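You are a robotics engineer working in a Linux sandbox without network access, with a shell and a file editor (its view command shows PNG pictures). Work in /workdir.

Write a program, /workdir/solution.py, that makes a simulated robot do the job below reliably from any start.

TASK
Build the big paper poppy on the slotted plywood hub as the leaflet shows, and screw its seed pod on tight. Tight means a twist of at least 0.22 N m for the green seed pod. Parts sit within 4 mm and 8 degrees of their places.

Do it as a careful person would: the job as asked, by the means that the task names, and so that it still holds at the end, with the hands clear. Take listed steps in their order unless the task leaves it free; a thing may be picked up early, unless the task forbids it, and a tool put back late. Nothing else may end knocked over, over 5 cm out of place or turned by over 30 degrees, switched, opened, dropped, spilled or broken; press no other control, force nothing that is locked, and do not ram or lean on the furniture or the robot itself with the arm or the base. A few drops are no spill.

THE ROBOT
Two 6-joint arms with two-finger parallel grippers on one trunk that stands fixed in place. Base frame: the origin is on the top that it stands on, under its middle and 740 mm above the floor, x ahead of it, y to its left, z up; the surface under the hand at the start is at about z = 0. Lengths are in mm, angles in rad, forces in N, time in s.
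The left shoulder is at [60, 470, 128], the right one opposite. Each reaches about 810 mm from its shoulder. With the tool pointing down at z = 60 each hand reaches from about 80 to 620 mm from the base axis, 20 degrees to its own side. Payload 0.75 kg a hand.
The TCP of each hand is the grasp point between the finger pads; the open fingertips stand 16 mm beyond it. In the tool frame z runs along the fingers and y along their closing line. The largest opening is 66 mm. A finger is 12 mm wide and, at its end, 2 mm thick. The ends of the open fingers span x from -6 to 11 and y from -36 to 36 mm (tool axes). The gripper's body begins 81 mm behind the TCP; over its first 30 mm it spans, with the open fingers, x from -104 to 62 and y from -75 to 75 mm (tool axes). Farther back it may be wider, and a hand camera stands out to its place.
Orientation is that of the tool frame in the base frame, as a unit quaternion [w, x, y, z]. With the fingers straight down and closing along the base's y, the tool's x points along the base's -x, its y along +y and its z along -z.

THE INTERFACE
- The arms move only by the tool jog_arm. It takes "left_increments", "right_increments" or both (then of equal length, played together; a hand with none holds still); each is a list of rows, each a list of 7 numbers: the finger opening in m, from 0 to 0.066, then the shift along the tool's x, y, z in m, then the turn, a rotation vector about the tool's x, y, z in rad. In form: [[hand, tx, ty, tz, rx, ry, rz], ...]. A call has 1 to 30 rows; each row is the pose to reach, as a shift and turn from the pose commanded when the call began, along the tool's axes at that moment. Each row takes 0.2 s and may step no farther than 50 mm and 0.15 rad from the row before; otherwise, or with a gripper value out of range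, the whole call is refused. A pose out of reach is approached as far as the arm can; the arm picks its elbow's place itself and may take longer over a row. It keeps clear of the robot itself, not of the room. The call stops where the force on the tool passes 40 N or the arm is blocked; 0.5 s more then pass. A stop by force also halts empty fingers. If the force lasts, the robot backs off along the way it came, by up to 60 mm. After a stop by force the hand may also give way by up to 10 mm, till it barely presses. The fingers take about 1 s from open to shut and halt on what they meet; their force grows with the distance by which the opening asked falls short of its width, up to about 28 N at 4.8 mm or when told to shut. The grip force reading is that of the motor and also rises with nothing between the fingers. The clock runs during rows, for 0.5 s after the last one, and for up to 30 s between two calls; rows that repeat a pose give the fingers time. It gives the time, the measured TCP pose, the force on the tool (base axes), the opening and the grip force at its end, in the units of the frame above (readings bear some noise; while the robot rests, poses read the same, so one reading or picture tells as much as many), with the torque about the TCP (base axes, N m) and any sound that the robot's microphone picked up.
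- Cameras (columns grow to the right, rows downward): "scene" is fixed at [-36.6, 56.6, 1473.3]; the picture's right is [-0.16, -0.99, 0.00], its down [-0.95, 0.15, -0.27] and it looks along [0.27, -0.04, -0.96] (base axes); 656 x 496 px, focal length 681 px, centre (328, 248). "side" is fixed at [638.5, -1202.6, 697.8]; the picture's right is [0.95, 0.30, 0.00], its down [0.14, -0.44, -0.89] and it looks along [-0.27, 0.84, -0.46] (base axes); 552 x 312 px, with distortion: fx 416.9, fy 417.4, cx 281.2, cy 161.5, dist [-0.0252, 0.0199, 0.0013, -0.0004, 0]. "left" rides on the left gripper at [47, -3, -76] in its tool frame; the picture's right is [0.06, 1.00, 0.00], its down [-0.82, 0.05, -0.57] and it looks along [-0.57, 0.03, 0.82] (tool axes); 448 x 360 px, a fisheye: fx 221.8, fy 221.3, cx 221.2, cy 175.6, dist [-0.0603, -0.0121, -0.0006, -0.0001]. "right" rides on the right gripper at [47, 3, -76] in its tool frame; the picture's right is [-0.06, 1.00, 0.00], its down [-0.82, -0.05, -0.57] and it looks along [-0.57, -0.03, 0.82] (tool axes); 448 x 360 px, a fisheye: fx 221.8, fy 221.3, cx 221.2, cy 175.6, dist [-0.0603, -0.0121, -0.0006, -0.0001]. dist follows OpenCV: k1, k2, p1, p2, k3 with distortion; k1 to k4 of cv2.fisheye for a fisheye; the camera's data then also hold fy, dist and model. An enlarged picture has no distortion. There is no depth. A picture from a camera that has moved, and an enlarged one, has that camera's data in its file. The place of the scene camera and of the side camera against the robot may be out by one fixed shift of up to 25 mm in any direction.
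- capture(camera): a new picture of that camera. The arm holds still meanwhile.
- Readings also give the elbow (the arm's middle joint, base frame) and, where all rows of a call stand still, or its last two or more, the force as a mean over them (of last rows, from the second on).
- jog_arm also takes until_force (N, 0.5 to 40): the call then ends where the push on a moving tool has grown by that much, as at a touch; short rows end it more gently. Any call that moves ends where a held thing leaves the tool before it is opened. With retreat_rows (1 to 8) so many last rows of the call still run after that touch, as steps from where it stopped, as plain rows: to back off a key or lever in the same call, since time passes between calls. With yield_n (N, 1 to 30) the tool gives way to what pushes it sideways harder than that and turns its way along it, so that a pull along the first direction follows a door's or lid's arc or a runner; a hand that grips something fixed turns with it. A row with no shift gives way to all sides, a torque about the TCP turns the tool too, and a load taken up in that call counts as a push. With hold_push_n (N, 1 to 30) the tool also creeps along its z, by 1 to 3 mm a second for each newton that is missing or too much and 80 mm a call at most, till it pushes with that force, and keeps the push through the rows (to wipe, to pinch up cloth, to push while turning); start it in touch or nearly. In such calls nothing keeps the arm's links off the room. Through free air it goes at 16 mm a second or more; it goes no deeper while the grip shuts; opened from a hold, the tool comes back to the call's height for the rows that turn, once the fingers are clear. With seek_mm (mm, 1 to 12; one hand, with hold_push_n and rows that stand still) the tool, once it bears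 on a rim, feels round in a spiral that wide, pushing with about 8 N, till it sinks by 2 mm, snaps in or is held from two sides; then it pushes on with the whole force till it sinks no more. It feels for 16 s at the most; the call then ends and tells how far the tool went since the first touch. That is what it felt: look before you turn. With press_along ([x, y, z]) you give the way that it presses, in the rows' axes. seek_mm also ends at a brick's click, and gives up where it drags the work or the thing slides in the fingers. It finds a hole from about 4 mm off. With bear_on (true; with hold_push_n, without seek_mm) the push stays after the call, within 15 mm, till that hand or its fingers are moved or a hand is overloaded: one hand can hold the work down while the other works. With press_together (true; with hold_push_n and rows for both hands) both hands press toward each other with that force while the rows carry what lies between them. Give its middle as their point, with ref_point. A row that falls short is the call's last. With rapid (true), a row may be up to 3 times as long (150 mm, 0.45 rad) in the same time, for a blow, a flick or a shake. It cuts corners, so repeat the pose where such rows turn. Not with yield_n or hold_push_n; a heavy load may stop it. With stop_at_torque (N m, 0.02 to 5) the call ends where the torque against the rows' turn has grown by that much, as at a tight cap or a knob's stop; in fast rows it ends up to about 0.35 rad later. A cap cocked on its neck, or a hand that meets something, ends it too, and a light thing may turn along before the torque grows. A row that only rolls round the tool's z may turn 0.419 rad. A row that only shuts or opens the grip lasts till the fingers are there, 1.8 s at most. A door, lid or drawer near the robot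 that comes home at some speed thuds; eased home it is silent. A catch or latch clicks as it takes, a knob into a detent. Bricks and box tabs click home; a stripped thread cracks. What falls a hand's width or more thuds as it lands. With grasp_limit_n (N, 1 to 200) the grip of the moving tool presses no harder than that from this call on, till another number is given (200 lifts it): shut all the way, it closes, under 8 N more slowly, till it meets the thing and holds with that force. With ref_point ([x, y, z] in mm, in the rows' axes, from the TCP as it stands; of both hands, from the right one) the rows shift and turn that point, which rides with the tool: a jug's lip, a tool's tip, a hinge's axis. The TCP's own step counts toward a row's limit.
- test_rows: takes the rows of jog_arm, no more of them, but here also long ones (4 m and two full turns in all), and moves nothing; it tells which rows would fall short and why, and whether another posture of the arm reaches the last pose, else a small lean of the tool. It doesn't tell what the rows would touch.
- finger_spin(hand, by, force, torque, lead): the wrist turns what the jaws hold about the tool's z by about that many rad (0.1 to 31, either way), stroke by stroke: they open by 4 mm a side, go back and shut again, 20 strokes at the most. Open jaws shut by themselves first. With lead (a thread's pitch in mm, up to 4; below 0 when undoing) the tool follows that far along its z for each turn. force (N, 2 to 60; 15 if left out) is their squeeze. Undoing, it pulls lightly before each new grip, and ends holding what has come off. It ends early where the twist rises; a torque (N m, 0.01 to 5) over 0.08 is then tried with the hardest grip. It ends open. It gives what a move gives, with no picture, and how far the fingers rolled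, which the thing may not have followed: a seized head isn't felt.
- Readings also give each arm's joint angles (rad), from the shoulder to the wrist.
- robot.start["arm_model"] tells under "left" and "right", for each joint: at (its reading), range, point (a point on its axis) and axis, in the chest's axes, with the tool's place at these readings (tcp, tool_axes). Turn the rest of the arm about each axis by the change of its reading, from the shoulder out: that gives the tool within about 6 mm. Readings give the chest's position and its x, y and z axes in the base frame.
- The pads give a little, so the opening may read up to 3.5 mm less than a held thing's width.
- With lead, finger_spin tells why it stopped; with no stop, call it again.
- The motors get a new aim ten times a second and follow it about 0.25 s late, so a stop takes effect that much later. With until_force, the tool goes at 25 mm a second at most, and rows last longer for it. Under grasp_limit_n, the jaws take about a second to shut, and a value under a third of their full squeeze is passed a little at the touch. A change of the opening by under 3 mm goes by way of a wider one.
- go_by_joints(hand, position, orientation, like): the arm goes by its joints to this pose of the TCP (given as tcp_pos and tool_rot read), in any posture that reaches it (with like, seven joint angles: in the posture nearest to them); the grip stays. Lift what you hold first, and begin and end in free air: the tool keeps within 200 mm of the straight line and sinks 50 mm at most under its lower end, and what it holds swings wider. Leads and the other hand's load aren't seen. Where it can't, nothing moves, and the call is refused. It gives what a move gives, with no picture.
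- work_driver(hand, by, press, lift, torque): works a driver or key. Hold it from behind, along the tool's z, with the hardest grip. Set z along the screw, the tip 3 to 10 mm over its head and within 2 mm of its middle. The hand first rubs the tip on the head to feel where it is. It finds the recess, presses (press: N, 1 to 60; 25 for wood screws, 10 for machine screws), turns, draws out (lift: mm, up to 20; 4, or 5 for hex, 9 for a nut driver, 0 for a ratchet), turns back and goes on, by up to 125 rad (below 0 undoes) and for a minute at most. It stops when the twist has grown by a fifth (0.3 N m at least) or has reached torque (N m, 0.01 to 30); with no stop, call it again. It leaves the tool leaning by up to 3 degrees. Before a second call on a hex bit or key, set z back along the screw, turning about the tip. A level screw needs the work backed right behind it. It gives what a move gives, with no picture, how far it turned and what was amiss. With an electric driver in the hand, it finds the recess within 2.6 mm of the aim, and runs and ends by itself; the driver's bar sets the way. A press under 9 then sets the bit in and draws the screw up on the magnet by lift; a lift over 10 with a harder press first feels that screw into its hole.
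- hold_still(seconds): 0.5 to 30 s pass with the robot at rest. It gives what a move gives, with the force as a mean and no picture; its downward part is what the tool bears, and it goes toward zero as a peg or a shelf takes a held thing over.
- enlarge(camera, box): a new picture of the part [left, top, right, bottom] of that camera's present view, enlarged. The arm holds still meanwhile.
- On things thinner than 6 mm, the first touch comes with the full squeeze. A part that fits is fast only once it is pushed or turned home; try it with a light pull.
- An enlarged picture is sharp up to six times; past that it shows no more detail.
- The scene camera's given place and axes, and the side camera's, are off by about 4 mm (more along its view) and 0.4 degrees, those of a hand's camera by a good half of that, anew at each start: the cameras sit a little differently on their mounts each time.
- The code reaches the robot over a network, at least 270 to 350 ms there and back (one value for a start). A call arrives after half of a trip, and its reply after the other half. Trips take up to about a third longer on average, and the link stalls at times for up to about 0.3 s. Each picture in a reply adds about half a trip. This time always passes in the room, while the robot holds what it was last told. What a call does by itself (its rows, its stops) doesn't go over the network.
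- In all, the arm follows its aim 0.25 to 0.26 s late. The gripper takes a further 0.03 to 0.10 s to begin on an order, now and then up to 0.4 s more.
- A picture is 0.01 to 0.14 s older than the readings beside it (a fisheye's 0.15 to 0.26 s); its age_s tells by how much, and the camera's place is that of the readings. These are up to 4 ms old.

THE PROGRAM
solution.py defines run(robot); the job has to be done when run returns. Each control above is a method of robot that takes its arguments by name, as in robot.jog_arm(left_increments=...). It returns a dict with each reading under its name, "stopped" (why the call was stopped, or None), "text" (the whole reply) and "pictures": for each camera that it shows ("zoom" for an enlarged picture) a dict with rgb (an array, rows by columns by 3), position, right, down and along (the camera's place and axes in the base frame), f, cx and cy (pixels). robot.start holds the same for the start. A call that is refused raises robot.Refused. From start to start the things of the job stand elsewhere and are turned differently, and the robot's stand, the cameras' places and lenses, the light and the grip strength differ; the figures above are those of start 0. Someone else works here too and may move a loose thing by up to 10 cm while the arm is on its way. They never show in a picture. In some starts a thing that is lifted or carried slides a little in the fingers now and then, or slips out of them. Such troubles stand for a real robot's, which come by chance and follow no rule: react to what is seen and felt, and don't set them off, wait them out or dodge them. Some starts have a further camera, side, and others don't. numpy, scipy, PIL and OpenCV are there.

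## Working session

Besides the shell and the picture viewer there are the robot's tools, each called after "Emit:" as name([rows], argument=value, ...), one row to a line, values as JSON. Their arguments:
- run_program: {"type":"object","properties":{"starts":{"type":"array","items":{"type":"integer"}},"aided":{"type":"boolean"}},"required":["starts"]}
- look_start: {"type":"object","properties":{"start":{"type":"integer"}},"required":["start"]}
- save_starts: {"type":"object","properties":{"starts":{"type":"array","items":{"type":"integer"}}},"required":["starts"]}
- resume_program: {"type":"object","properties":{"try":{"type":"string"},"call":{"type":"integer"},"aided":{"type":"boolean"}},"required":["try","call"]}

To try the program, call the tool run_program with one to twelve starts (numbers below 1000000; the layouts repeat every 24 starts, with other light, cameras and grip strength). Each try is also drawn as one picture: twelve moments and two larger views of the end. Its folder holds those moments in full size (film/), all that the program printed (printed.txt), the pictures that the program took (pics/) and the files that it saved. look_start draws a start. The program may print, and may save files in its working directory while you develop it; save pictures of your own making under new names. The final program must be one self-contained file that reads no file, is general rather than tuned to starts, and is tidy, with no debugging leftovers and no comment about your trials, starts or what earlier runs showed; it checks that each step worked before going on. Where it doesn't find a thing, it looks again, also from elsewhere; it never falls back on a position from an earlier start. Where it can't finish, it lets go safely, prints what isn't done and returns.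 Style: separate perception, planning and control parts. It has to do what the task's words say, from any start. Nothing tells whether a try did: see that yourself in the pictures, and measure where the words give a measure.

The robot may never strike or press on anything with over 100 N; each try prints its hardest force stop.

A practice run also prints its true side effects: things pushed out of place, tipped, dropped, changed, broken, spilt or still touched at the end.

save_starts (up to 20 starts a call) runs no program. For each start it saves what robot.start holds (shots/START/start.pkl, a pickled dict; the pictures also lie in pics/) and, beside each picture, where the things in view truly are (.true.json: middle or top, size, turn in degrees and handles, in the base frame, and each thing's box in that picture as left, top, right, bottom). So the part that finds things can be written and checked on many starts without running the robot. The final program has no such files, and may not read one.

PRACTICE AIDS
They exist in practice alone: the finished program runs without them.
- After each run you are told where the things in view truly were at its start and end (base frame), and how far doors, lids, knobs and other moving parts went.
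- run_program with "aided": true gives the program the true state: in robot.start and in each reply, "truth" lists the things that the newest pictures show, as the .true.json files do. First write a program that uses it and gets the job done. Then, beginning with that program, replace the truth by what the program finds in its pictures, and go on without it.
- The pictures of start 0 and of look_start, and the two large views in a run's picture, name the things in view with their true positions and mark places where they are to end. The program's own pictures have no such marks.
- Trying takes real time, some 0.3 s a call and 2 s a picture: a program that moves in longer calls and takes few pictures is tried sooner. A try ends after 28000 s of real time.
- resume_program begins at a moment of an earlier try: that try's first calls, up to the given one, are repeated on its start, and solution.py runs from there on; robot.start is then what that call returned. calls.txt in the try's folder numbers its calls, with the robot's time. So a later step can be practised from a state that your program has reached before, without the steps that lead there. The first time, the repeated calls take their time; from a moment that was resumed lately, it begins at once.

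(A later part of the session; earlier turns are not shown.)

```bash
cd /workdir/dev; ls; wc -l src/*; ls ../runs | tail -15; cat lg.sh; cat drops2.py; cat hooks.py
```

```text
a_14.py
a_16.py
a_9.py
a_l.py
a_l2.py
a_m.py
a_map.py
a_map2.py
a_map3.py
a_map4.py
a_map5.py
a_map6.py
a_map7.py
a_mask.py
a_near.py
a_near2.py
a_near3.py
a_p.py
a_p2.py
a_p3.py
a_p4.py
a_r.py
a_rt.py
a_st.py
a_wall.py
build.sh
col.py
col2.py
dbg.py
drops.py
drops2.py
e1.py
e10.py
e11.py
e12.py
e13.py
e2.py
e20.py
e21.py
e3.py
e4.py
e5.py
e6.py
e7.py
e8.py
e9.py
ed.py
final_046.py
fit0.py
fit1.py
fit2.py
fit3.py
fit4.py
fit5.py
fit6.py
guard.pkl
guard2.pkl
hooks.py
lg.sh
lib.py
m.py
maprows.pkl
p1.py
p2.py
p3.py
p4.py
src
src_bak1
src_bak2
src_bak3
src_bak4
study.py
t1.py
t2.py
t8.py
t_anth.py
t_flip.py
t_loose.py
t_mount.py
t_moved.py
t_plan.py
t_right.py
t_ring.py
t_ring2.py
t_roll.py
t_star.py
t_twist.py
truth.pkl
wrap.py
x_base.py
x_kin.py
xlib.py
   334 src/10_base.py
   316 src/20_vision.py
   256 src/24_search.py
    91 src/26_rig.py
   152 src/28_world.py
   161 src/29_sight.py
   632 src/30_planning.py
   255 src/40_control.py
   574 src/50_job.py
  2771 total
046_start139
046_start140
046_start141
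047_start144
047_start146
047_start147
047_start149
047_start151
047_start154
047_start157
047_start159
047_start161
047_start163
047_start165
047_start167
#!/bin/bash
# lg.sh run from to [all]
f=/workdir/runs/$1/log.txt
sed -E 's/(left|right) joints allow a turn about the tool.s z of: \[[^]]*\]( \/ )?//g; s/stops so far: [0-9]+, the hardest at [0-9]+ N( \/ )?//' $f | grep -vE "robot: None *$" | awk -v a=${2:-0} -v b=${3:-99999} '$1>=a && $1<=b' | { if [ -n "$4" ]; then cat; else grep -v " f[0-9][0-9][0-9]_"; fi; } | cut -c1-200

# ---- dev only: let go of ring / pod over the stud, and of the hub over a board or petal
LIMIT=3000
_RS=[None];_TODO=Counter()
def _rs(b):
    if _RS[0] is None:
        rs=_RS[0]=np.random.RandomState(int(abs(b.robot.start['left_tcp_pos'][0]*1000+b.robot.start['right_tcp_pos'][1]*77))%99991)
        _TODO.update(ring=3,pod=2,hub=int(rs.rand()<0.75),flower=int(rs.rand()<0.3));log('TODO',dict(_TODO))
    return _RS[0]
def _drop(b,arm,key):
    _TODO[key]-=1;_SB[0]=0;b.recover_limit=False
    rows=arm.rows([arm.command]*3);rows[:,0]=min(arm.gap+16,66)/1000;pose=arm.pose@b.grip
    arm.jog(rows);arm.holding=None;arm.rise(12,6) if 0 else 0
    arm.jog(arm.rows([arm.command]));log('DROPPED',key,'at',P(pose),'rel',carry(inverse(b.world.hub.pose),pose[:3,3]));arm.relax()
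    arm.holding=99.
    raise Setback('dropped on purpose')
_fit_in=Builder.fit_in
def fit_in(self,arm):
    rs=_rs(self);kind=self.move.part.kind
    if _TODO[kind]>0:
        r=rs.uniform(3,16) if kind=='ring' else rs.uniform(5,70);a=rs.uniform(0,6.28)
        self.hover(arm,shift(r*np.cos(a),r*np.sin(a))@self.seat_pose()@inverse(self.grip),rs.uniform(36,55)+(r>25)*25)
        _drop(self,arm,kind)
    _fit_in(self,arm)
Builder.fit_in=fit_in
def _hub_drop(self,arm,key):
    rs=_rs(self);w=self.world;rel=frame(w.hub.pose[:3,:3])@inverse(self.grip)
    upright=[p.pose[:3,3] for p in w.loose if stands(p.kind,p.pose)]
    for _ in range(300):
        lying=[p for p in w.loose if p.kind in BLADES and not stands(p.kind,p.pose)]
        if key=='hub' and lying and rs.rand()<0.2:
            p=lying[rs.randint(len(lying))];spot=carry(p.pose,BLADES[p.kind].middle/2)*(1,1,0)+(0,0,25)
        else:
            bd=w.boards[rs.randint(len(w.boards))];spot=carry(bd.pose,np.r_[rs.uniform(-1.25,1.25,2)*bd.half,0])
        tool=shift(*spot+(0,0,45))@rel
        if all(np.linalg.norm((u-spot)[:2])>140 for u in upright) and np.isfinite(self.planner.strain(arm.side,Space(ROBOT_CLOUD),[tool],23,40)) and 300<self.planner.span(arm.side,tool)<560 and spot[0]<520:
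            self.hover(arm,tool,rs.uniform(0,15));_drop(self,arm,key)
    _TODO[key]=0
_put_down=Builder.put_down
def put_down(self,arm):
    _rs(self)
    if self.move.part.kind=='hub' and not self.world.fitted and _TODO['hub']>0: _hub_drop(self,arm,'hub')
    _put_down(self,arm)
Builder.put_down=put_down
_make_move=Builder.make_move
def make_move(self):
    _rs(self)
    if len(self.world.fitted)==8 and _TODO['flower']>0:
        hub=self.world.hub;picks=self.planner.picks_now(hub);_TODO['flower']=0
        if picks:
            c,side,g=picks[0];arm=self.arms[side];self.find_flower(arm);self.move=Move(c,side,hub,g,hub.pose,None,'shift')
            self.pick_up(arm,hub,g);_hub_drop(self,arm,'flower');_put_down(self,arm);self.move=None;return
    _make_move(self)
Builder.make_move=make_move
def _stage(b):
    n=len(b.world.fitted)
    if getattr(b,'last_n',0)!=n: _SB[0]=0;b.recover_limit=False
    b.last_n=n
    if not b.world.open_places(): raise RuntimeError('dev limit')
wrap_method(Builder,'step',None,_stage)
def work(self):
    while True:
        try: self.step()
        except (Setback,self.robot.Refused,*DEGENERATE) as setback: print(f"Setback: {setback}.");self.recover()
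Builder.work=work
_mf=Builder.measure_flower
def measure_flower(self,view,reach):
    try: _mf(self,view,reach)
    finally:
        if is_propped(self.world.hub.pose): log('  PROPPED',P(self.world.hub.pose),[ (t['centre'],t.get('tilt')) for t in _TRUTH[0] if 'hub' in t['name']])
Builder.measure_flower=measure_flower
_sp=sight_propped
def sight_propped(view,world):
    _Q[0]=True
    try: f=_sp(view,world)
    finally: _Q[0]=False
    _K[0]+=1;draw(view,'f%03d_propped'%_K[0],[(flower_outline(world.fitted),f.pose,(255,0,255))]);log('    f%03d_propped'%_K[0],f,P(f.pose));return f


# ---------------------------------------------------------------- dev-only tracing
import traceback
_B=[None];_K=[0];_VIEWS=[]
def clock():
    return max(a.reply.get('clock',0) for a in _B[0].arms.values()) if _B[0] else 0
def fmt(x):
    if isinstance(x,Fit): return 'sh%.2f/%d'%(x.share,x.count)
    if isinstance(x,np.ndarray): return P(x) if x.shape==(4,4) else D(x) if x.shape==(6,) else str(x.round(1))
    if isinstance(x,(float,np.floating)): return '%.2f'%x
    return str(x)
_LOG=[]
def log(*a):
    with open('log.txt','a') as f: f.write('%4d '%clock()+' '.join(map(fmt,a))+'\n')
_TRUTH=[[]]
class Spy:
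    def __init__(s,r,start=None): s._r=r;s.start=start or r.start;s.Refused=r.Refused;s.n=0
    def __getattr__(s,n):
        f=getattr(s._r,n)
        def g(**k):
            r=f(**k);s.n+=1
            if r.get('truth'): _TRUTH[0]=truth_things(r)
            extra=[l for l in r.get('text','').split('\n') if l and not l.startswith(('left_','right_','chest','clock','stops so far')) and 'joints allow' not in l and (not r.get('stopped') or r['stopped'] not in l)]
            if n in('jog_arm','go_by_joints') and (r.get('stopped') or extra): log('   robot:',str(r.get('stopped'))[:130],' / '.join(extra)[:260])
            return r
        return g
def nearest_truth(kind,pose):
    c=[truth_pose(t) for t in _TRUTH[0] if kind in t['name'] and 'board' not in t['name']]
    if not c: return ''
    b=min(c,key=lambda q:distance(q,pose));return 'T'+P(b)
_refine=refine
_Q=[False]
def refine(view,outline,pose,doubt,reach):
    if _Q[0]: return _refine(view,outline,pose,doubt,reach)
    f=_refine(view,outline,pose,doubt,reach);_K[0]+=1;who=sys._getframe(1).f_code.co_name;who2=sys._getframe(2).f_code.co_name
    name='f%03d_%s'%(_K[0],who2 if who.startswith(('fit_petal','fit_supp')) else who)
    draw(view,name,[(outline,pose,(0,255,255)),(outline,f.pose,(255,0,255))]);log('   ',name,f,P(f.pose),'d',difference(pose,f.pose));return f
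import sys
def wrap_method(cls,name,after=None,before=None):
    f=getattr(cls,name)
    def g(self,*a,**k):
        if before: before(self,*a,**k)
        r=f(self,*a,**k)
        if after: after(self,r,*a,**k)
        return r
    setattr(cls,name,g)
def mv(m): return 'None' if m is None else '%s %s %s %s->%s %s cost %.1f lean %.0f'%(m.action,m.side,m.part.kind,P(m.part.pose),m.place,P(m.goal),m.cost,np.degrees(np.arccos(-m.grasp.tool[2,2])))
wrap_method(Planner,'adopting',lambda s,r,p:log('PLAN',mv(r)))
wrap_method(Builder,'is_allowed',lambda s,r,m:r or log('  not allowed'))
wrap_method(Planner,'next_move',lambda s,r:log('PLAN',mv(r)))
wrap_method(Planner,'onward',lambda s,r,m,g:log('  onward',None if r is None else (r.place,r.goal[:2,3].round()),'grip',difference(inverse(m.grasp.tool),g)))
wrap_method(Builder,'inspect',lambda s,r,a,p,*x:log('  inspected',P(p.pose),nearest_truth(p.kind,p.pose)))
wrap_method(Builder,'measure_seat',lambda s,r,a:log('  offset',r,'kin',s.offset(a)))
wrap_method(Builder,'measure_grip',lambda s,r,a:log('  grip',r,difference(inverse(s.move.grasp.tool),s.grip),nearest_truth(s.move.part.kind,a.pose@s.grip),P(a.pose@s.grip)))
wrap_method(Builder,'measure_pod',lambda s,r,a,h:log('  pod height',r,P(s.world.hub.pose),nearest_truth('pod',a.pose)))
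wrap_method(Arm,'roll',lambda s,r,a,*x,**k:log('  roll',a,x,k,'stopped',r,'j6',s.angles[5],'Mz',s.moment[2],s.force,'z',s.pose[2,3]) if k or abs(a)<.3 else 0)
_sl=sight_loose
def dump(name,*things):
    class Pk(pickle.Pickler):
        def persistent_id(s,o): return o.__name__ if isinstance(o,type) and globals().get(o.__name__) is o and o.__name__ not in('Counter','Rotation') else None
    with open(name,'wb') as f: Pk(f).dump(things)
def sight_loose(view,world,part):
    v=copy.copy(view);v.rgb=v.rgb.astype(np.float16);_K[0]+=1;dump('loose%03d.pkl'%_K[0],v,world,part,_TRUTH[0])
    return _sl(view,world,part)
_sh=sight_held
def sight_held(view,kind,grip,roughly):
    v=copy.copy(view);v.rgb=v.rgb.astype(np.float16);dump('held%03d.pkl'%_K[0],v,kind,grip,roughly,_TRUTH[0])
    _Q[0]=True;r=_sh(view,kind,grip,roughly);_Q[0]=False;_K[0]+=1
    draw(view,'f%03d_held'%_K[0],[(OUTLINES[kind],view.tool@grip,(0,255,255))]+([(OUTLINES[kind],view.tool@r,(255,0,255))] if r is not None else []))
    log('    f%03d_held'%_K[0],None if r is None else difference(grip,r));return r
_sf=sight_fitted
def sight_fitted(view,world,place,*a):
    r=_sf(view,world,place,*a);h=world.hub.pose@RESTING[place][1]
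    if not a: log('  confirm',place,None if r is None else difference(h,r),nearest_truth(RESTING[place][0],h))
    return r
wrap_method(Builder,'let_go',lambda s,r,a:0,lambda s,a:log('  let go',s.offset(a) if s.move.place is not None else '',a.force))
wrap_method(Arm,'grip',lambda s,r,o:log('  gap',s.gap,s.reply[s.side+'_gripper_force']) if o==0 else 0)
wrap_method(Rig,'calibrate',lambda s,r,h:log('CAL',r[0],r[1],*[(s.joint_errors[x]/DEG).round(1).tolist() for x in SIDES],nearest_truth('hub',r[0])))
def _held(s,tag): 
    b=_B[0];log('  '+tag,b.offset(s) if b.grip is not None and b.move.place is not None else s.pose[:3,3],s.force)
for _n in('sink','seek','bear_down'): wrap_method(Arm,_n,lambda s,r,*a,_n=_n,**k:_held(s,_n))
_ci=Arm.close_in
def close_in(self,goal,point,within,tries=5):
    ms=[];send=self.send
    def spy(c): send(c);ms.append((carry(self.pose,point)-carry(goal,point)).round(1).tolist())
    self.send=spy
    try: _ci(self,goal,point,within,tries)
    finally: del self.send
    log('  close_in',*ms)
Arm.close_in=close_in
_S=[0]
def _rev(s,r,view):
    _S[0]+=1
    if s.missing():
        v=copy.copy(view);v.rgb=v.rgb.astype(np.float16);dump('survey%03d.pkl'%_S[0],v,s,_TRUTH[0])
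    c=Chart(view,World.LOW,World.HIGH);parts=[s.hub]*(s.hub is not None)+s.loose
    items=[(s.figure(p),p.pose) for p in parts]+[(board_figure(b.half),b.pose) for b in s.boards]+([([Patch(leaflet_face(),'card',True)],s.leaflet)] if s.leaflet is not None else [])
    Image.fromarray(chart_image(c.material,c,items)).save('s%02d.png'%_S[0]);log('SURVEY',_S[0],'missing',s.missing(),'hub',s.hub.pose if s.hub else None,*[p.kind[0]+str(p.pose[:3,3].round().astype(int)) for p in s.loose][:3])
wrap_method(World,'review',_rev)
def snapshot(b):
    robot=b.robot;holders=[b,b.eyes,*b.arms.values()]
    for h in holders: h.robot=None
    rep={s:a.reply for s,a in b.arms.items()}
    for a in b.arms.values(): a.reply={k:v for k,v in a.reply.items() if k!='pictures'}
    def plainify(o):
        if isinstance(o,(Builder,Rig,World,Planner,Eyes,Arm,Kinematics,Part,Board)): return None
    import io
    class Pk(pickle.Pickler):
        def persistent_id(s,o): return o.__name__ if isinstance(o,type) and globals().get(o.__name__) is o and o.__name__ not in('Counter','Rotation') else None
    try:
        with open('state%04d.pkl'%(robot.n+_N0[0]),'wb') as f: Pk(f).dump((b,robot.start))
    except Exception as e: log('snapshot failed',e)
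    for h in holders: h.robot=robot
    log('STEP call',robot.n+_N0[0],'fitted',sorted(map(str,b.world.fitted)))
def restore(path):
    class Up(pickle.Unpickler):
        def persistent_load(s,n): return globals()[n]
    return Up(open(path,'rb')).load()
_N0=[0]
_SB=[0];_T0=[0];LIMIT=1900
def _limit(b):
    _SB[0]+=1
    if _SB[0]>=7 and not RESUME or _SB[0]>=8: b.recover_limit=True
wrap_method(Builder,'recover',lambda s,r:_limit(s))
def _before(b):
    snapshot(b)
    if getattr(b,'recover_limit',0) and not RESUME or clock()-_T0[0]>(900 if RESUME else LIMIT): raise RuntimeError('dev limit')
wrap_method(Builder,'step',None,_before)
_print=print
def print(*a): _print('%d'%clock(),*a);log('PRINT',*a)
RESUME=None
def run(robot):
    try:
        if RESUME:
            def off(f):
                b=restore(f)[0];return abs(max(a.reply.get('clock',0) for a in b.arms.values())-robot.start['clock'])
            path=min(RESUME,key=off)
            b,start=restore(path);spy=Spy(robot,start);_N0[0]=int(path[-8:-4]);_B[0]=b;_T0[0]=clock()
            w=b.world
            if not hasattr(b.rig,'biases'): b.rig.biases={x:np.eye(4) for x in SIDES}
            if not hasattr(w,'phantoms'):
                w.phantoms=[]
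                for a in b.arms.values(): a.kin.refused=[]
            if not hasattr(w,'table'): w.table=w.LOW+w.PITCH*cv2.convexHull(cv2.findNonZero(w.ground.astype(np.uint8)))[:,0]
            if not hasattr(b.planner,'shifts'):
                b.planner.shifts=Counter()
                for a in b.arms.values(): a.kin.refused=[]
            for h in [b,b.eyes,*b.arms.values()]: h.robot=spy
            b.work()
        else:
            b=Builder(Spy(robot));_B[0]=b;b.build()
        print(b.report())
        if b.tight: preload(b)
    except Exception:
        print(traceback.format_exc()[-700:] if 'dev limit' not in traceback.format_exc()[-40:] else 'dev limit')

_follow=Arm.follow
def follow(self,targets,*a,**k):
    if len(targets)==4 and sys._getframe(1).f_code.co_name=='tip_out':
        for t in targets:
            _follow(self,[t]);self.robot.capture(camera=self.side);log('  tip',self.angles,self.gap,self.force,self.moment)
    else: _follow(self,targets,*a,**k)
Arm.follow=follow
_screw=Builder.screw
def screw(self):
    if NO_SCREW: raise RuntimeError('dev limit')
    _screw(self)
Builder.screw=screw
NO_SCREW=bool(RESUME)
_step=Builder.step
def step(self):
    try: _step(self)
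    except (Setback,RuntimeError): raise
    except Exception: log('TRACE',traceback.format_exc()[-900:]);_print(traceback.format_exc()[-500:]);raise
Builder.step=step

def preload(b):
    arm=b.nearest_arm(b.world.hub);b.robot.hold_still(seconds=20)
    def ang():
        b.measure_pod(arm,0);t=[truth_pose(x) for x in _TRUTH[0] if 'pod' in x['name']][0]
        return np.degrees(heading(b.world.hub.pose)-heading(t))
    b.find_flower(arm);arm.opening=48.;b.hover(arm,b.over_pod(arm,POD_TRAVEL));b.measure_pod(arm,0)
    b.come_down(arm,b.over_pod(arm,0),POD_TOP-4,(0,0,8));arm.roll(1.3);arm.relax();a=[ang()];mz=[]
    arm.seize(32);arm.bear_down(12)
    for k in range(5): arm.roll(-0.06,0.03);mz.append(round(float(arm.moment[2]),2))
    arm.roll(-0.9,0.1);mz.append(round(float(arm.moment[2]),2));arm.relax();arm.grip(48);a.append(ang())
    arm.close_in(b.over_pod(arm,0),(0,0,8),0.8,4);b.stroke(arm,0);arm.grip(48);a.append(ang())
    print('PRELOAD undo',mz,'undone %.0f'%np.degrees(wrap((a[0]-a[1])*DEG)),'beyond seat stop %.1f'%np.degrees(wrap((a[0]-a[2])*DEG)))
    arm.rise(HOVER+10,8)
```

```bash
cd /workdir/dev; cat src/50_job.py
```

```text
# ======================================================================================
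# The job
# ======================================================================================

NAMES = {"large": "large petal", "small": "small petal", "ring": "stamen ring", "pod": "seed pod", "hub": "hub"}

DEGENERATE = (ValueError, IndexError, cv2.error)  # what a picture with nothing to go on may raise in a fit

# The heights above its seat at which a part meets the rim, has surely gone in and is home, and the force for that.
Entry = namedtuple("Entry", "rim inside home force")
ENTRIES = {"large": Entry(16.0, 12.5, 2.0, 10), "small": Entry(16.0, 12.5, 2.0, 10),
           "ring": Entry(22.0, 18.5, 2.0, 4), "pod": Entry(10.0, 9.0, 9.0, 4)}


class Builder:
    """Looks, plans one move, makes it and checks it, until the poppy is built."""

    CALIBRATION_VIEWS = ((0.0, 0.5, 120), (1.3, 0.3, 150), (-1.3, 0.15, 110), (2.5, 0.2, 110))  # roll, lean, reach
    LOOKOUTS = ((130, 150), (330, 150), (230, 420), (480, 380), (250, 580), (30, 250))
    HALF_STROKE, POD_OPENING = 2.75, 48.0
    SEATING_TWIST, LEAST_TWIST, AMPLE_TWIST = 0.16, 0.25, 0.30  # N m; the job asks for 0.22

    def __init__(self, robot):
        self.robot, self.rig, self.world = robot, Rig(robot.start), World()
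        self.planner, self.eyes = Planner(self.rig, self.world), Eyes(robot, self.rig)
        self.arms = {side: Arm(robot, self.rig, side) for side in SIDES}
        self.calibrated, self.tight = False, False
        self.twists, self.idle_twists = [], [0.1]  # what the pod bore in each round; the readings while it ran free
        self.move, self.grip = None, None  # the move under way, and its part's pose in the tool's axes while held

    # ---- getting about

    def travel(self, arm, angles):
        """Take a free route to a posture, with the other arm out of the way."""
        for other in self.arms.values():
            if other is not arm and angles is not PARKED[arm.side]:
                self.park(other)
        load = self.move.part if arm.keeps_hold() else None
        opening = arm.gap if load else max(arm.gap, arm.opening)
        width = arm.gap if load else min(arm.gap, arm.opening)
        arm.follow(self.planner.route(arm.side, arm.angles, angles, width, opening, load, self.grip))

    def hover(self, arm, tool, height=HOVER):
        opening = arm.gap if arm.keeps_hold() else max(arm.gap, arm.opening)
        self.travel(arm, self.planner.off_foot(arm.side, shift(z=height) @ tool, opening))

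    def nearest_arm(self, part):
        return min(self.arms.values(), key=lambda arm: self.planner.span(arm.side, part.pose))

    def park(self, arm):
        if abs(arm.angles[0] - PARKED[arm.side][0]) > 0.1:
            self.travel(arm, PARKED[arm.side])
            arm.resync()

    def go_and_look(self, arm, point, reach, roll=0.0, lean=0.0):
        angles = self.planner.viewpoint(arm.side, point, reach, roll, lean)
        if angles is None:
            raise Setback("there is no clear view")
        arm.opening = WIDE_OPEN
        self.travel(arm, angles)

    # ---- looking

    def scene_view(self):
        for arm in self.arms.values():
            self.park(arm)
        view = self.eyes.whole("scene")
        for arm in self.arms.values():
            for hull in arm_hulls(arm.kin, arm.angles):
                view.cover(hull)
        view.cover(drum(POLE_FOOT, 0, 50))
        return view

    def survey(self):
        """Bring the world up to date from the scene camera, and hunt with the hands' cameras for what it misses."""
        view = self.scene_view()
        if not self.calibrated:
            self.world.hub, self.world.loose = None, []
        if not self.calibrated or any(has_moved(view, board_figure(board.half), board.pose)
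                                      for board in self.world.boards):
            self.world.map_fixtures(view)
        self.world.review(view)
        if self.world.missing() and self.world.hub and self.calibrated:
            self.world.review(self.eyes.close_up("scene", self.world.hub.pose[:3, 3], FLOWER_RADIUS + 30))
        for (x, y), (side, sign) in itertools.product(self.LOOKOUTS, zip(SIDES, (1, -1))):
            if not self.world.missing() or (self.world.hub and not self.calibrated):
                return
            self.go_and_look(self.arms[side], np.array([x, sign * y, 0.0]), 260)
            self.world.review(self.eyes.from_hand(self.arms[side]))
        if self.world.hub is None:
            raise Setback("the hub is nowhere to be seen")

    def calibrate(self):
        """Look at the hub from several sides with each hand, and find the rig's errors from that."""
        world, seen_in_scene = self.world, self.world.hub.pose
        self.rig.sightings = []
        for arm in self.arms.values():
            for roll, lean, reach in self.CALIBRATION_VIEWS:
                top = carry(world.hub.pose, (0, 0, HUB_TOP))
                self.go_and_look(arm, top, reach, roll, lean)
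                view = self.eyes.from_hand(arm, top, 110)
                fit = sight_flower(view, world, 60, (0.1, 0.1, 0.1, 10, 10, 15))
                if fit:
                    self.rig.add_sighting(arm.side, view, fit)
            if sum(sighting[0] == arm.side for sighting in self.rig.sightings) < 3:
                raise Setback("the hub isn't where it was")
            world.hub.pose, misfit = self.rig.calibrate(world.hub.pose)
            if misfit > 8:
                raise Setback("the views of the hub disagree")
        if has_moved(self.scene_view(), world.figure(world.hub), seen_in_scene):
            raise Setback("the hub was moved while it was being measured")
        self.rig.scene_shift += world.hub.pose[:3, 3] - seen_in_scene[:3, 3]
        world.map_fixtures(self.scene_view())
        world.loose, self.calibrated = [], True

    def find_flower(self, arm, roll=0.0):
        """Go and take a close look at the flower; gives the view."""
        top = carry(self.world.hub.pose, (0, 0, HUB_TOP))
        self.go_and_look(arm, top, 150, roll)
        view = self.eyes.from_hand(arm, top, 130)
        self.measure_flower(view, 40)
        return view

    def measure_flower(self, view, reach):
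        """Update the hub's pose from a view; if it isn't within reach, it is sought farther off and off the table."""
        doubt = (0.004, 0.004, 0.05, 4, 4, 2)
        fit = sight_flower(view, self.world, reach, doubt) or sight_flower(view, self.world, 50, doubt)
        if fit is None or fit.share < 0.8:
            free = sight_propped(view, self.world)
            fit = free if free.count > 40 and free.share > 0.1 + (fit.share if fit else 0.6) else fit
        if fit is None:
            raise Setback("the hub isn't where it was")
        self.world.hub.pose = fit.pose if is_propped(fit.pose) else frame(rot_z(heading(fit.pose)), fit.pose[:3, 3])

    def inspect(self, arm, part, roll=0.0):
        """Take a close look at a part."""
        if part.kind == "hub":
            self.find_flower(arm, roll)
            return
        middle = carry(part.pose, CLOUDS[part.kind].mean(0) * (0.8, 1, 1))
        best = None
        for reach, turn, radius in ((135, 0.0, 110 if part.kind in BLADES else 70), (190, -1.2, 200), (135, 1.2, 110)):
            self.go_and_look(arm, middle, reach, roll + np.copysign(1, roll) * turn)
            fit = sight_loose(self.eyes.from_hand(arm, middle, radius), self.world, part)
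            if fit and (best is None or fit.share > best.share):
                best, part.pose = fit, fit.pose
                middle = carry(part.pose, CLOUDS[part.kind].mean(0) * (0.8, 1, 1))
            if best and best.share > 0.75:
                break
        if best is None:
            self.world.forget(part)
            self.world.phantoms.append(part)
            raise Setback(f"a {NAMES[part.kind]} isn't where it was")

    def measure_grip(self, arm):
        """See how the held part sits in the fingers; tells whether it could be made out."""
        kind = self.move.part.kind
        looks = [((35, 0, 30), 75, True), ((4, 0, 14), 42, False)] if kind in BLADES else [((0, 0, 14), 42, True)]
        for point, radius, roughly in looks:
            view = self.eyes.from_hand(arm, carry(arm.pose @ self.grip, point), radius)
            grip = sight_held(view, kind, self.grip, roughly)
            if grip is None:
                return not roughly
            self.grip = grip
        return True

    # ---- picking up and putting down

    def pick_up(self, arm, part, grasp):
        petal = part.kind in BLADES
        arm.opening = WIDE_OPEN if petal else grasp.opening
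        self.hover(arm, part.pose @ grasp.tool)
        if part.kind == "hub":
            self.measure_flower(self.eyes.from_hand(arm, part.pose[:3, 3], 100), 6)
        else:
            view = self.eyes.from_hand(arm, carry(part.pose, (25, 0, 25) if petal else (0, 0, 8)), 70 if petal else 48)
            doubt = (0.04, 0.04, 0.03, 2, 2, 2) if petal else (LEVEL, LEVEL, LEVEL, 2, 2, 1.5)
            fit = refine(view, resting_outline(part.kind, part.pose), part.pose, doubt, 3)
            if fit.share < 0.75:
                anew = sight_loose(view, self.world, part)
                fit = anew if anew and anew.share > fit.share + 0.05 else fit
            change = difference(part.pose, fit.pose) if petal else np.r_[0, 0, 0, fit.pose[:3, 3] - part.pose[:3, 3]]
            part.pose = fit.pose if petal else frame(part.pose[:3, :3], fit.pose[:3, 3])
            if fit.share < 0.6 or np.linalg.norm(change[:3]) > 12 * DEG or np.linalg.norm(change[3:]) > 15:
                raise Setback(f"the {NAMES[part.kind]} has moved")
        tool, clear = part.pose @ grasp.tool, 18.0
        if part.kind in ("ring", "pod"):
            clear = carry(part.pose, CLOUDS[part.kind])[:, 2].max() + 5 - carry(tool, (PAD_X, 0, FINGER_TIP))[2]
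        arm.opening = grasp.opening
        if arm.kin.foot_room(self.rig.angles_for(arm.side, tool), arm.gap) < 25:
            arm.grip(grasp.opening)
        self.come_down(arm, tool, clear, (PAD_X, 0, 12))
        if not arm.seize(grasp.width):
            raise Setback(f"the fingers missed the {NAMES[part.kind]}")
        self.grip = inverse(arm.pose) @ part.pose
        self.grip[1, 3] -= carry(self.grip, carry(grasp.tool, (PAD_X, 0, 12)))[1]
        aside = self.planner.way_out(part)
        if aside.any():
            arm.glide(shift(*aside + 3 * UP) @ arm.pose, 3)
        arm.rise(HOVER, 8)

    def come_down(self, arm, tool, clear, point):
        """Line a point of the tool up at a clear height above a pose, and sink onto that pose."""
        arm.glide(shift(z=clear + 12) @ tool)
        arm.close_in(shift(z=clear) @ tool, point, 1.1)
        arm.sink(arm.pose[2, 3] - tool[2, 3], 5)
        if arm.pose[2, 3] - tool[2, 3] > 6:
            raise Setback("the fingers have landed on something")

    def let_go(self, arm):
        part, pose = self.move.part, arm.pose @ self.grip
        arm.grip(self.move.grasp.opening)
        part.pose, self.grip = pose, None
        arm.rise(HOVER + 5, 8)

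    def put_down(self, arm):
        self.hover(arm, self.move.goal @ inverse(self.grip))
        if self.move.part.kind != "hub" and self.measure_grip(arm) and not self.planner.onward(self.move, self.grip):
            self.move = self.planner.giving_up(self.move, self.grip)
            self.hover(arm, self.move.goal @ inverse(self.grip))
        tool = self.move.goal @ inverse(self.grip)
        arm.glide(shift(z=22) @ tool)
        arm.close_in(shift(z=11) @ tool, (0, 0, 0), 3.0, 2)
        arm.sink(arm.pose[2, 3] - tool[2, 3] + 1.5)
        self.let_go(arm)
        self.move.part.pose = self.move.goal
        self.planner.shifts[self.move.part.kind] += 1

    def turn_over(self, arm):
        """Let the held part go so that it comes to rest the right way up; it then has to be found anew."""
        tool = self.move.goal @ inverse(self.grip)
        self.hover(arm, tool)
        arm.glide(shift(z=3) @ tool, 8)
        self.let_go(arm)
        self.world.forget(self.move.part)

    def tip_out(self, arm):
        """Hold the flower on edge and roll it right round, so that what lies in it slides off; then set it back."""
        tool = self.move.goal @ inverse(self.grip)
        upright, tipped = (self.rig.angles_for(arm.side, pose)[:5] for pose in (frame(DOWN, tool[:3, 3]), tool))
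        end = np.copysign(self.HALF_STROKE, arm.angles[5])
        self.travel(arm, np.r_[upright, end])
        arm.follow([np.r_[tipped, end], np.r_[tipped, -end], np.r_[tipped, end], np.r_[upright, end]])
        self.move = self.move._replace(goal=self.move.part.pose)
        self.world.loose = [part for part in self.world.loose if part not in self.planner.fallen()]
        self.put_down(arm)

    def push(self, arm):
        """Push a lying petal toward the move's goal, and see that it has gone along."""
        part, grasp, start = self.move.part, self.move.grasp, self.move.part.pose
        arm.grip(grasp.opening)
        self.hover(arm, start @ grasp.tool)
        self.come_down(arm, start @ grasp.tool, 24, (PAD_X, 0, FINGER_TIP))
        arm.glide(self.move.goal @ grasp.tool, 4)
        arm.rise(HOVER, 8)
        part.pose = self.move.goal
        self.inspect(arm, part)
        tip = BLADES[part.kind].tip
        if np.linalg.norm(carry(part.pose, tip) - carry(start, tip)) < 12:
            raise Setback(f"the {NAMES[part.kind]} hasn't followed the push")

    # ---- fitting

    def seat_pose(self):
        """The held part's pose when it is home; ring and pod keep the turn that was planned."""
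        kind, pose = PLACES[self.move.place]
        seat = self.world.hub.pose @ pose
        return seat if kind in BLADES else frame(self.move.goal[:3, :3], seat[:3, 3])

    def offset(self, arm):
        """Where the held part is, seen from its seat."""
        return (inverse(self.seat_pose()) @ arm.pose @ self.grip)[:3, 3]

    def measure_seat(self, arm):
        """Measure the hub past the held part; gives the part's offset from its seat."""
        between = (carry(self.world.hub.pose, (0, 0, HUB_TOP)) + (arm.pose @ self.grip)[:3, 3]) / 2
        view = self.eyes.from_hand(arm, between, 72)
        cover_part(view, self.move.part.kind, view.tool @ self.grip)
        self.measure_flower(view, 3)
        return (inverse(self.seat_pose()) @ view.tool @ self.grip)[:3, 3]

    def approach(self, arm):
        """Carry the held part to the flower, measure both, and plan anew if either has shifted.

        A peg is measured outward of its slot, where it doesn't merge with the slot's dark mouth.
        """
        kind = self.move.part.kind
        for attempt in range(4):
            tool = self.seat_pose() @ inverse(self.grip)
            self.hover(arm, self.seat_pose() @ shift(x=20 * (kind in BLADES)) @ inverse(self.grip),
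                       ENTRIES[kind].rim + 26 + 10 * attempt)
            if not self.measure_grip(arm):
                continue
            self.measure_seat(arm)
            change = difference(tool, self.seat_pose() @ inverse(self.grip))
            if np.linalg.norm(change[:3]) < 4 * DEG and np.linalg.norm(change[3:]) < 6:
                return
            move = self.planner.onward(self.move, self.grip)
            if move is None:
                break
            self.move = move
        raise Setback(f"the {NAMES[kind]} can't be fitted as it sits in the fingers")

    def line_up(self, arm, height):
        """Bring the held part to a height straight above its seat."""
        arm.glide(shift(z=height + 16) @ self.seat_pose() @ inverse(self.grip))
        for within in (0.8, 0.8, 1.6, 2.0, 2.4):
            arm.close_in(shift(z=height) @ self.seat_pose() @ inverse(self.grip), self.grip[:3, 3], 0.6)
            if np.linalg.norm(self.measure_seat(arm)[:2]) < within:
                return
        raise Setback(f"the {NAMES[self.move.part.kind]} can't be lined up")

    def fit_in(self, arm):
        """Lower the held part into its slot or onto the stud, and press it home."""
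        kind = self.move.part.kind
        entry = ENTRIES[kind]
        for _ in range(3):
            self.approach(arm)
            self.line_up(arm, entry.rim + 4)
            arm.sink(self.offset(arm)[2] - entry.rim + 8)
            if self.offset(arm)[2] > entry.inside:
                arm.seek(4, 8)
            if self.offset(arm)[2] <= entry.inside:
                break
            arm.rise(24, 6)
        else:
            raise Setback(f"the {NAMES[kind]} won't go in")
        if kind != "pod":
            with contextlib.suppress(Setback):
                arm.glide(shift(z=-self.offset(arm)[2]) @ arm.pose, 3, learn=False)
                for _ in range(4):
                    before = self.offset(arm)[2]
                    arm.bear_down(entry.force)
                    if before - self.offset(arm)[2] < 0.5 and self.offset(arm)[2] < entry.home:
                        break
        self.let_go(arm)

    def press_home(self, arm, pose):
        """Press on a peg's head with the shut fingertips."""
        tool = self.move.goal @ self.move.grasp.tool
        self.hover(arm, tool, HOVER + 5)
        tool = frame(tool[:3, :3], carry(pose, (0, 0, PEG_HEIGHT))) @ shift(-PAD_X, 0, -FINGER_TIP)
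        arm.grip(0)
        self.come_down(arm, shift(z=1) @ tool, 6, (PAD_X, 0, FINGER_TIP))
        for _ in range(4):
            arm.bear_down(18)
        arm.rise(HOVER - 10, 8)
        arm.grip(self.move.grasp.opening)

    def confirm(self, arm):
        """See that the move's part sits in its place, and only then count it as fitted.

        A part that the hand has just set in is seen from where the hand is; any other look is from the side.
        """
        world, move, part, place = self.world, self.move, self.move.part, self.move.place
        world.fitted.add(place)
        world.loose.remove(part)
        seen, middle = None, carry(world.hub.pose @ PLACES[place][1], (0, 0, 20))
        roll = self.rig.angles_for(arm.side, move.goal @ move.grasp.tool)[5]
        for turn in (0, 1.2, 0.8, 1.6) if move.action == "fit" else (1.2, 0.8, 1.6):
            with contextlib.suppress(Setback):
                if seen is not None and part.kind in BLADES:
                    self.press_home(arm, seen)
                if turn:
                    self.go_and_look(arm, middle, 130, roll - np.copysign(turn, roll))
                seen, view = None, self.eyes.from_hand(arm, middle, 85)
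                self.measure_flower(view, 6)
                seen = sight_fitted(view, world, place)
                if seen is not None and is_home(place, inverse(world.hub.pose) @ seen):
                    return
        world.fitted.remove(place)
        (world.phantoms if seen is None else world.loose).append(part if seen is None else Part(part.kind, seen))
        raise Setback(f"the {NAMES[part.kind]} doesn't sit right")

    # ---- screwing

    def measure_pod(self, arm, height):
        """Measure the flower, and how far the pod stands above its seat."""
        view = self.eyes.from_hand(arm, carry(self.world.hub.pose, (0, 0, 45)), 54)
        self.measure_flower(view, 6)
        pose = sight_fitted(view, self.world, "pod", height)
        if pose is None:
            raise Setback("the seed pod isn't on the stud")
        return carry(inverse(self.world.hub.pose @ PLACES["pod"][1]), pose[:3, 3])[2]

    def over_pod(self, arm, height):
        """The tool's pose with the pod on its roll axis and the wrist wound back."""
        pod = carry(self.world.hub.pose @ PLACES["pod"][1], (0, 0, height))
        angles = self.rig.angles_for(arm.side, frame(DOWN, pod + (FINGER_TIP + 13) * UP))
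        angles[5] = -self.HALF_STROKE
        return self.rig.tool(arm.side, angles)

    def stroke(self, arm, height):
        """Turn the pod on by one stroke, bearing on it so that the hub stays put; tells whether it came to a stop."""
        if not arm.seize(2 * POD_RADIUS - 2):
            raise Setback("the fingers missed the seed pod")
        arm.bear_down(6 if height > POD_TRAVEL - 2 else 12)
        rate = 0.4 if height > 2.6 else 0.1
        stopped = any(arm.roll(self.HALF_STROKE, rate, THREAD_PITCH, stop_at_torque=self.SEATING_TWIST)
                      for _ in range(2))
        self.idle_twists += [abs(arm.moment[2])] * (not stopped)
        arm.relax()
        return stopped

    def tighten(self, arm):
        """Twist the seated pod, bearing on it harder each time that the hub gives way first; gives what it bore."""
        borne = 0.0
        for force in (12, 14, 16, 18, 21, 24):
            arm.bear_down(force)
            arm.roll(0.16, 0.03)
            twist = abs(arm.moment[2]) - np.percentile(self.idle_twists, 75)
            tips = carry(inverse(self.world.hub.pose @ PLACES["pod"][1]), carry(arm.pose, (0, 0, FINGER_TIP)))
            if tips[2] < 2 or not arm.keeps_hold():
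                break
            borne = max(borne, twist)
            if borne >= self.AMPLE_TWIST:
                break
        arm.relax()
        return borne

    def screw(self):
        """Turn the pod down stroke by stroke until it is seated; tighten it twice at least, as the stack settles."""
        arm = self.nearest_arm(self.world.hub)
        self.find_flower(arm)
        arm.opening = self.POD_OPENING
        self.hover(arm, self.over_pod(arm, POD_TRAVEL))
        heights = [self.measure_pod(arm, POD_TRAVEL / 2)]
        self.come_down(arm, self.over_pod(arm, heights[0]), POD_TOP - 4, (0, 0, 8))
        for _ in range(32):
            arm.close_in(self.over_pod(arm, heights[-1]), (0, 0, 8), 0.8, 4)
            stopped = self.stroke(arm, heights[-1])
            if stopped and heights[-1] < 3 and arm.angles[5] < self.HALF_STROKE - 0.7:
                self.twists.append(self.tighten(arm))
            if stopped and heights[-1] >= 3:
                arm.roll(-self.HALF_STROKE - arm.angles[5], 0.3, THREAD_PITCH)
                arm.relax()
            arm.grip(self.POD_OPENING)
            arm.roll(-self.HALF_STROKE - arm.angles[5])
            arm.relax()
            heights.append(self.measure_pod(arm, heights[-1]))
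            idling = len(heights) > 4 and heights[-1] > POD_TRAVEL - 1.5
            enough = max(self.twists, default=0.0) >= self.LEAST_TWIST
            ample = sum(twist >= self.AMPLE_TWIST for twist in self.twists) >= 2
            if idling or ample or len(self.twists) >= (10 if enough else 20):
                break
        arm.rise(HOVER + 10, 8)
        self.tight = enough and heights[-1] < 2
        if idling:
            self.world.fitted.remove("pod")
            self.world.loose.append(Part("pod", self.world.hub.pose @ PLACES["pod"][1] @ shift(z=heights[-1])))
        if not self.tight:
            raise Setback("the seed pod won't screw down")

    # ---- the whole

    def is_allowed(self, move):
        """Near an arm's own foot, ask the robot whether it allows a move's grasp with some margin."""
        arm, tool, opening = self.arms[move.side], move.part.pose @ move.grasp.tool, move.grasp.opening
        margin = Planner.DARING[-1] - self.planner.daring
        ways = (HOVER * UP, 0 * UP, -margin * unit(arm.kin.outward(tool[:3, 3]) + 0.6 * UP))
        above, there, nearer = (self.rig.angles_for(arm.side, shift(*way) @ tool) for way in ways)
        if arm.kin.foot_room(there, opening) > 70:
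            return True
        arm.grip(opening)
        if arm.may_pass(self.planner.route(arm.side, arm.angles, above, opening, opening) + [there, nearer]):
            return True
        arm.kin.refused.append((there, self.planner.daring))
        return False

    def settle_move(self):
        """Plan, look closely at what the plan rests on, and plan again, until the move's part has been seen."""
        inspected = []
        while True:
            placed_by_luck = [part for part in self.world.loose if self.world.place_of(part) is not None]
            doubtful = [part for part in self.planner.touching_flower() if part not in inspected]
            if placed_by_luck:
                return self.planner.adopting(placed_by_luck[0])
            move = self.move = None if doubtful else self.planner.next_move()
            if move is None:
                doubtful += [part for part in self.world.due() if part not in inspected]
                if not doubtful:
                    raise Setback("no arm can get on from here")
                self.inspect(self.nearest_arm(doubtful[0]), doubtful[0])
                inspected.append(doubtful[0])
            elif move.part not in inspected:
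                roll = self.rig.angles_for(move.side, move.part.pose @ move.grasp.tool)[5]
                self.inspect(self.arms[move.side], move.part, roll)
                inspected.append(move.part)
            elif self.is_allowed(move):
                return move

    def make_move(self):
        move = self.move = self.settle_move()
        arm = self.arms[move.side]
        if move.action == "push":
            self.push(arm)
        elif move.action != "adopt":
            self.pick_up(arm, move.part, move.grasp)
            {"fit": self.fit_in, "shift": self.put_down, "turn": self.turn_over, "tip": self.tip_out}[move.action](arm)
        if move.place is not None:
            self.confirm(arm)
        self.move, self.world.phantoms = None, []

    def recover(self):
        """After a setback: set down what is still in the hand, and get the hands clear."""
        move = self.move
        if move is not None:
            self.planner.failures.update([move.part, move.place, (move.side, id(move.grasp.tool))])
        if self.grip is not None:
            arm = self.arms[move.side]
            with contextlib.suppress(Setback):
                if arm.keeps_hold():
                    arm.rise(20, 6)
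                    self.move = self.planner.giving_up(move, self.grip)
                    self.put_down(arm)
            if self.grip is not None:
                arm.holding = None
                if arm.gap > 3:
                    arm.touch_down(arm.pose[2, 3] - 25)
                self.world.forget(move.part)
        self.move, self.grip = None, None
        for arm in self.arms.values():
            low = arm.pose[2, 3] < 120
            with contextlib.suppress(Setback):
                if low or arm.opening == 0:
                    arm.grip(min(arm.gap + 16, WIDE_OPEN))
            with contextlib.suppress(Setback):
                if low:
                    arm.rise(HOVER, 8)

    def step(self):
        self.survey()
        if not self.calibrated:
            self.calibrate()
        elif self.world.open_places():
            self.make_move()
        else:
            self.screw()

    def build(self):
        for arm in self.arms.values():
            arm.resync()
        self.world.map_fixtures(self.rig.view("scene", self.robot.start["pictures"]["scene"]))
        self.work()

    def work(self):
        patience = Counter({stage: 20 for stage in range(len(PLACES) + 1)})  # steps left for each stage of the flower
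        while not self.tight and patience[len(self.world.fitted)] > 0:
            patience[len(self.world.fitted)] -= 1
            try:
                self.step()
            except (Setback, self.robot.Refused, *DEGENERATE) as setback:
                print(f"Setback: {setback}.")
                patience[len(self.world.fitted)] -= 1
                self.recover()
        for arm in self.arms.values():
            with contextlib.suppress(Setback):
                self.park(arm)

    def report(self):
        left_out = Counter(NAMES[PLACES[place][0]] for place in self.world.open_places())
        undone = [f"{count} x {name} not fitted" for name, count in left_out.items()]
        undone += ["the seed pod is not screwed tight"] * (not self.tight)
        if undone:
            return "Not done: " + ", ".join(undone) + "."
        return f"The poppy is built, and its seed pod has borne a twist of {max(self.twists):.2f} N m."


def run(robot):
    builder = Builder(robot)
    builder.build()
    print(builder.report())
```

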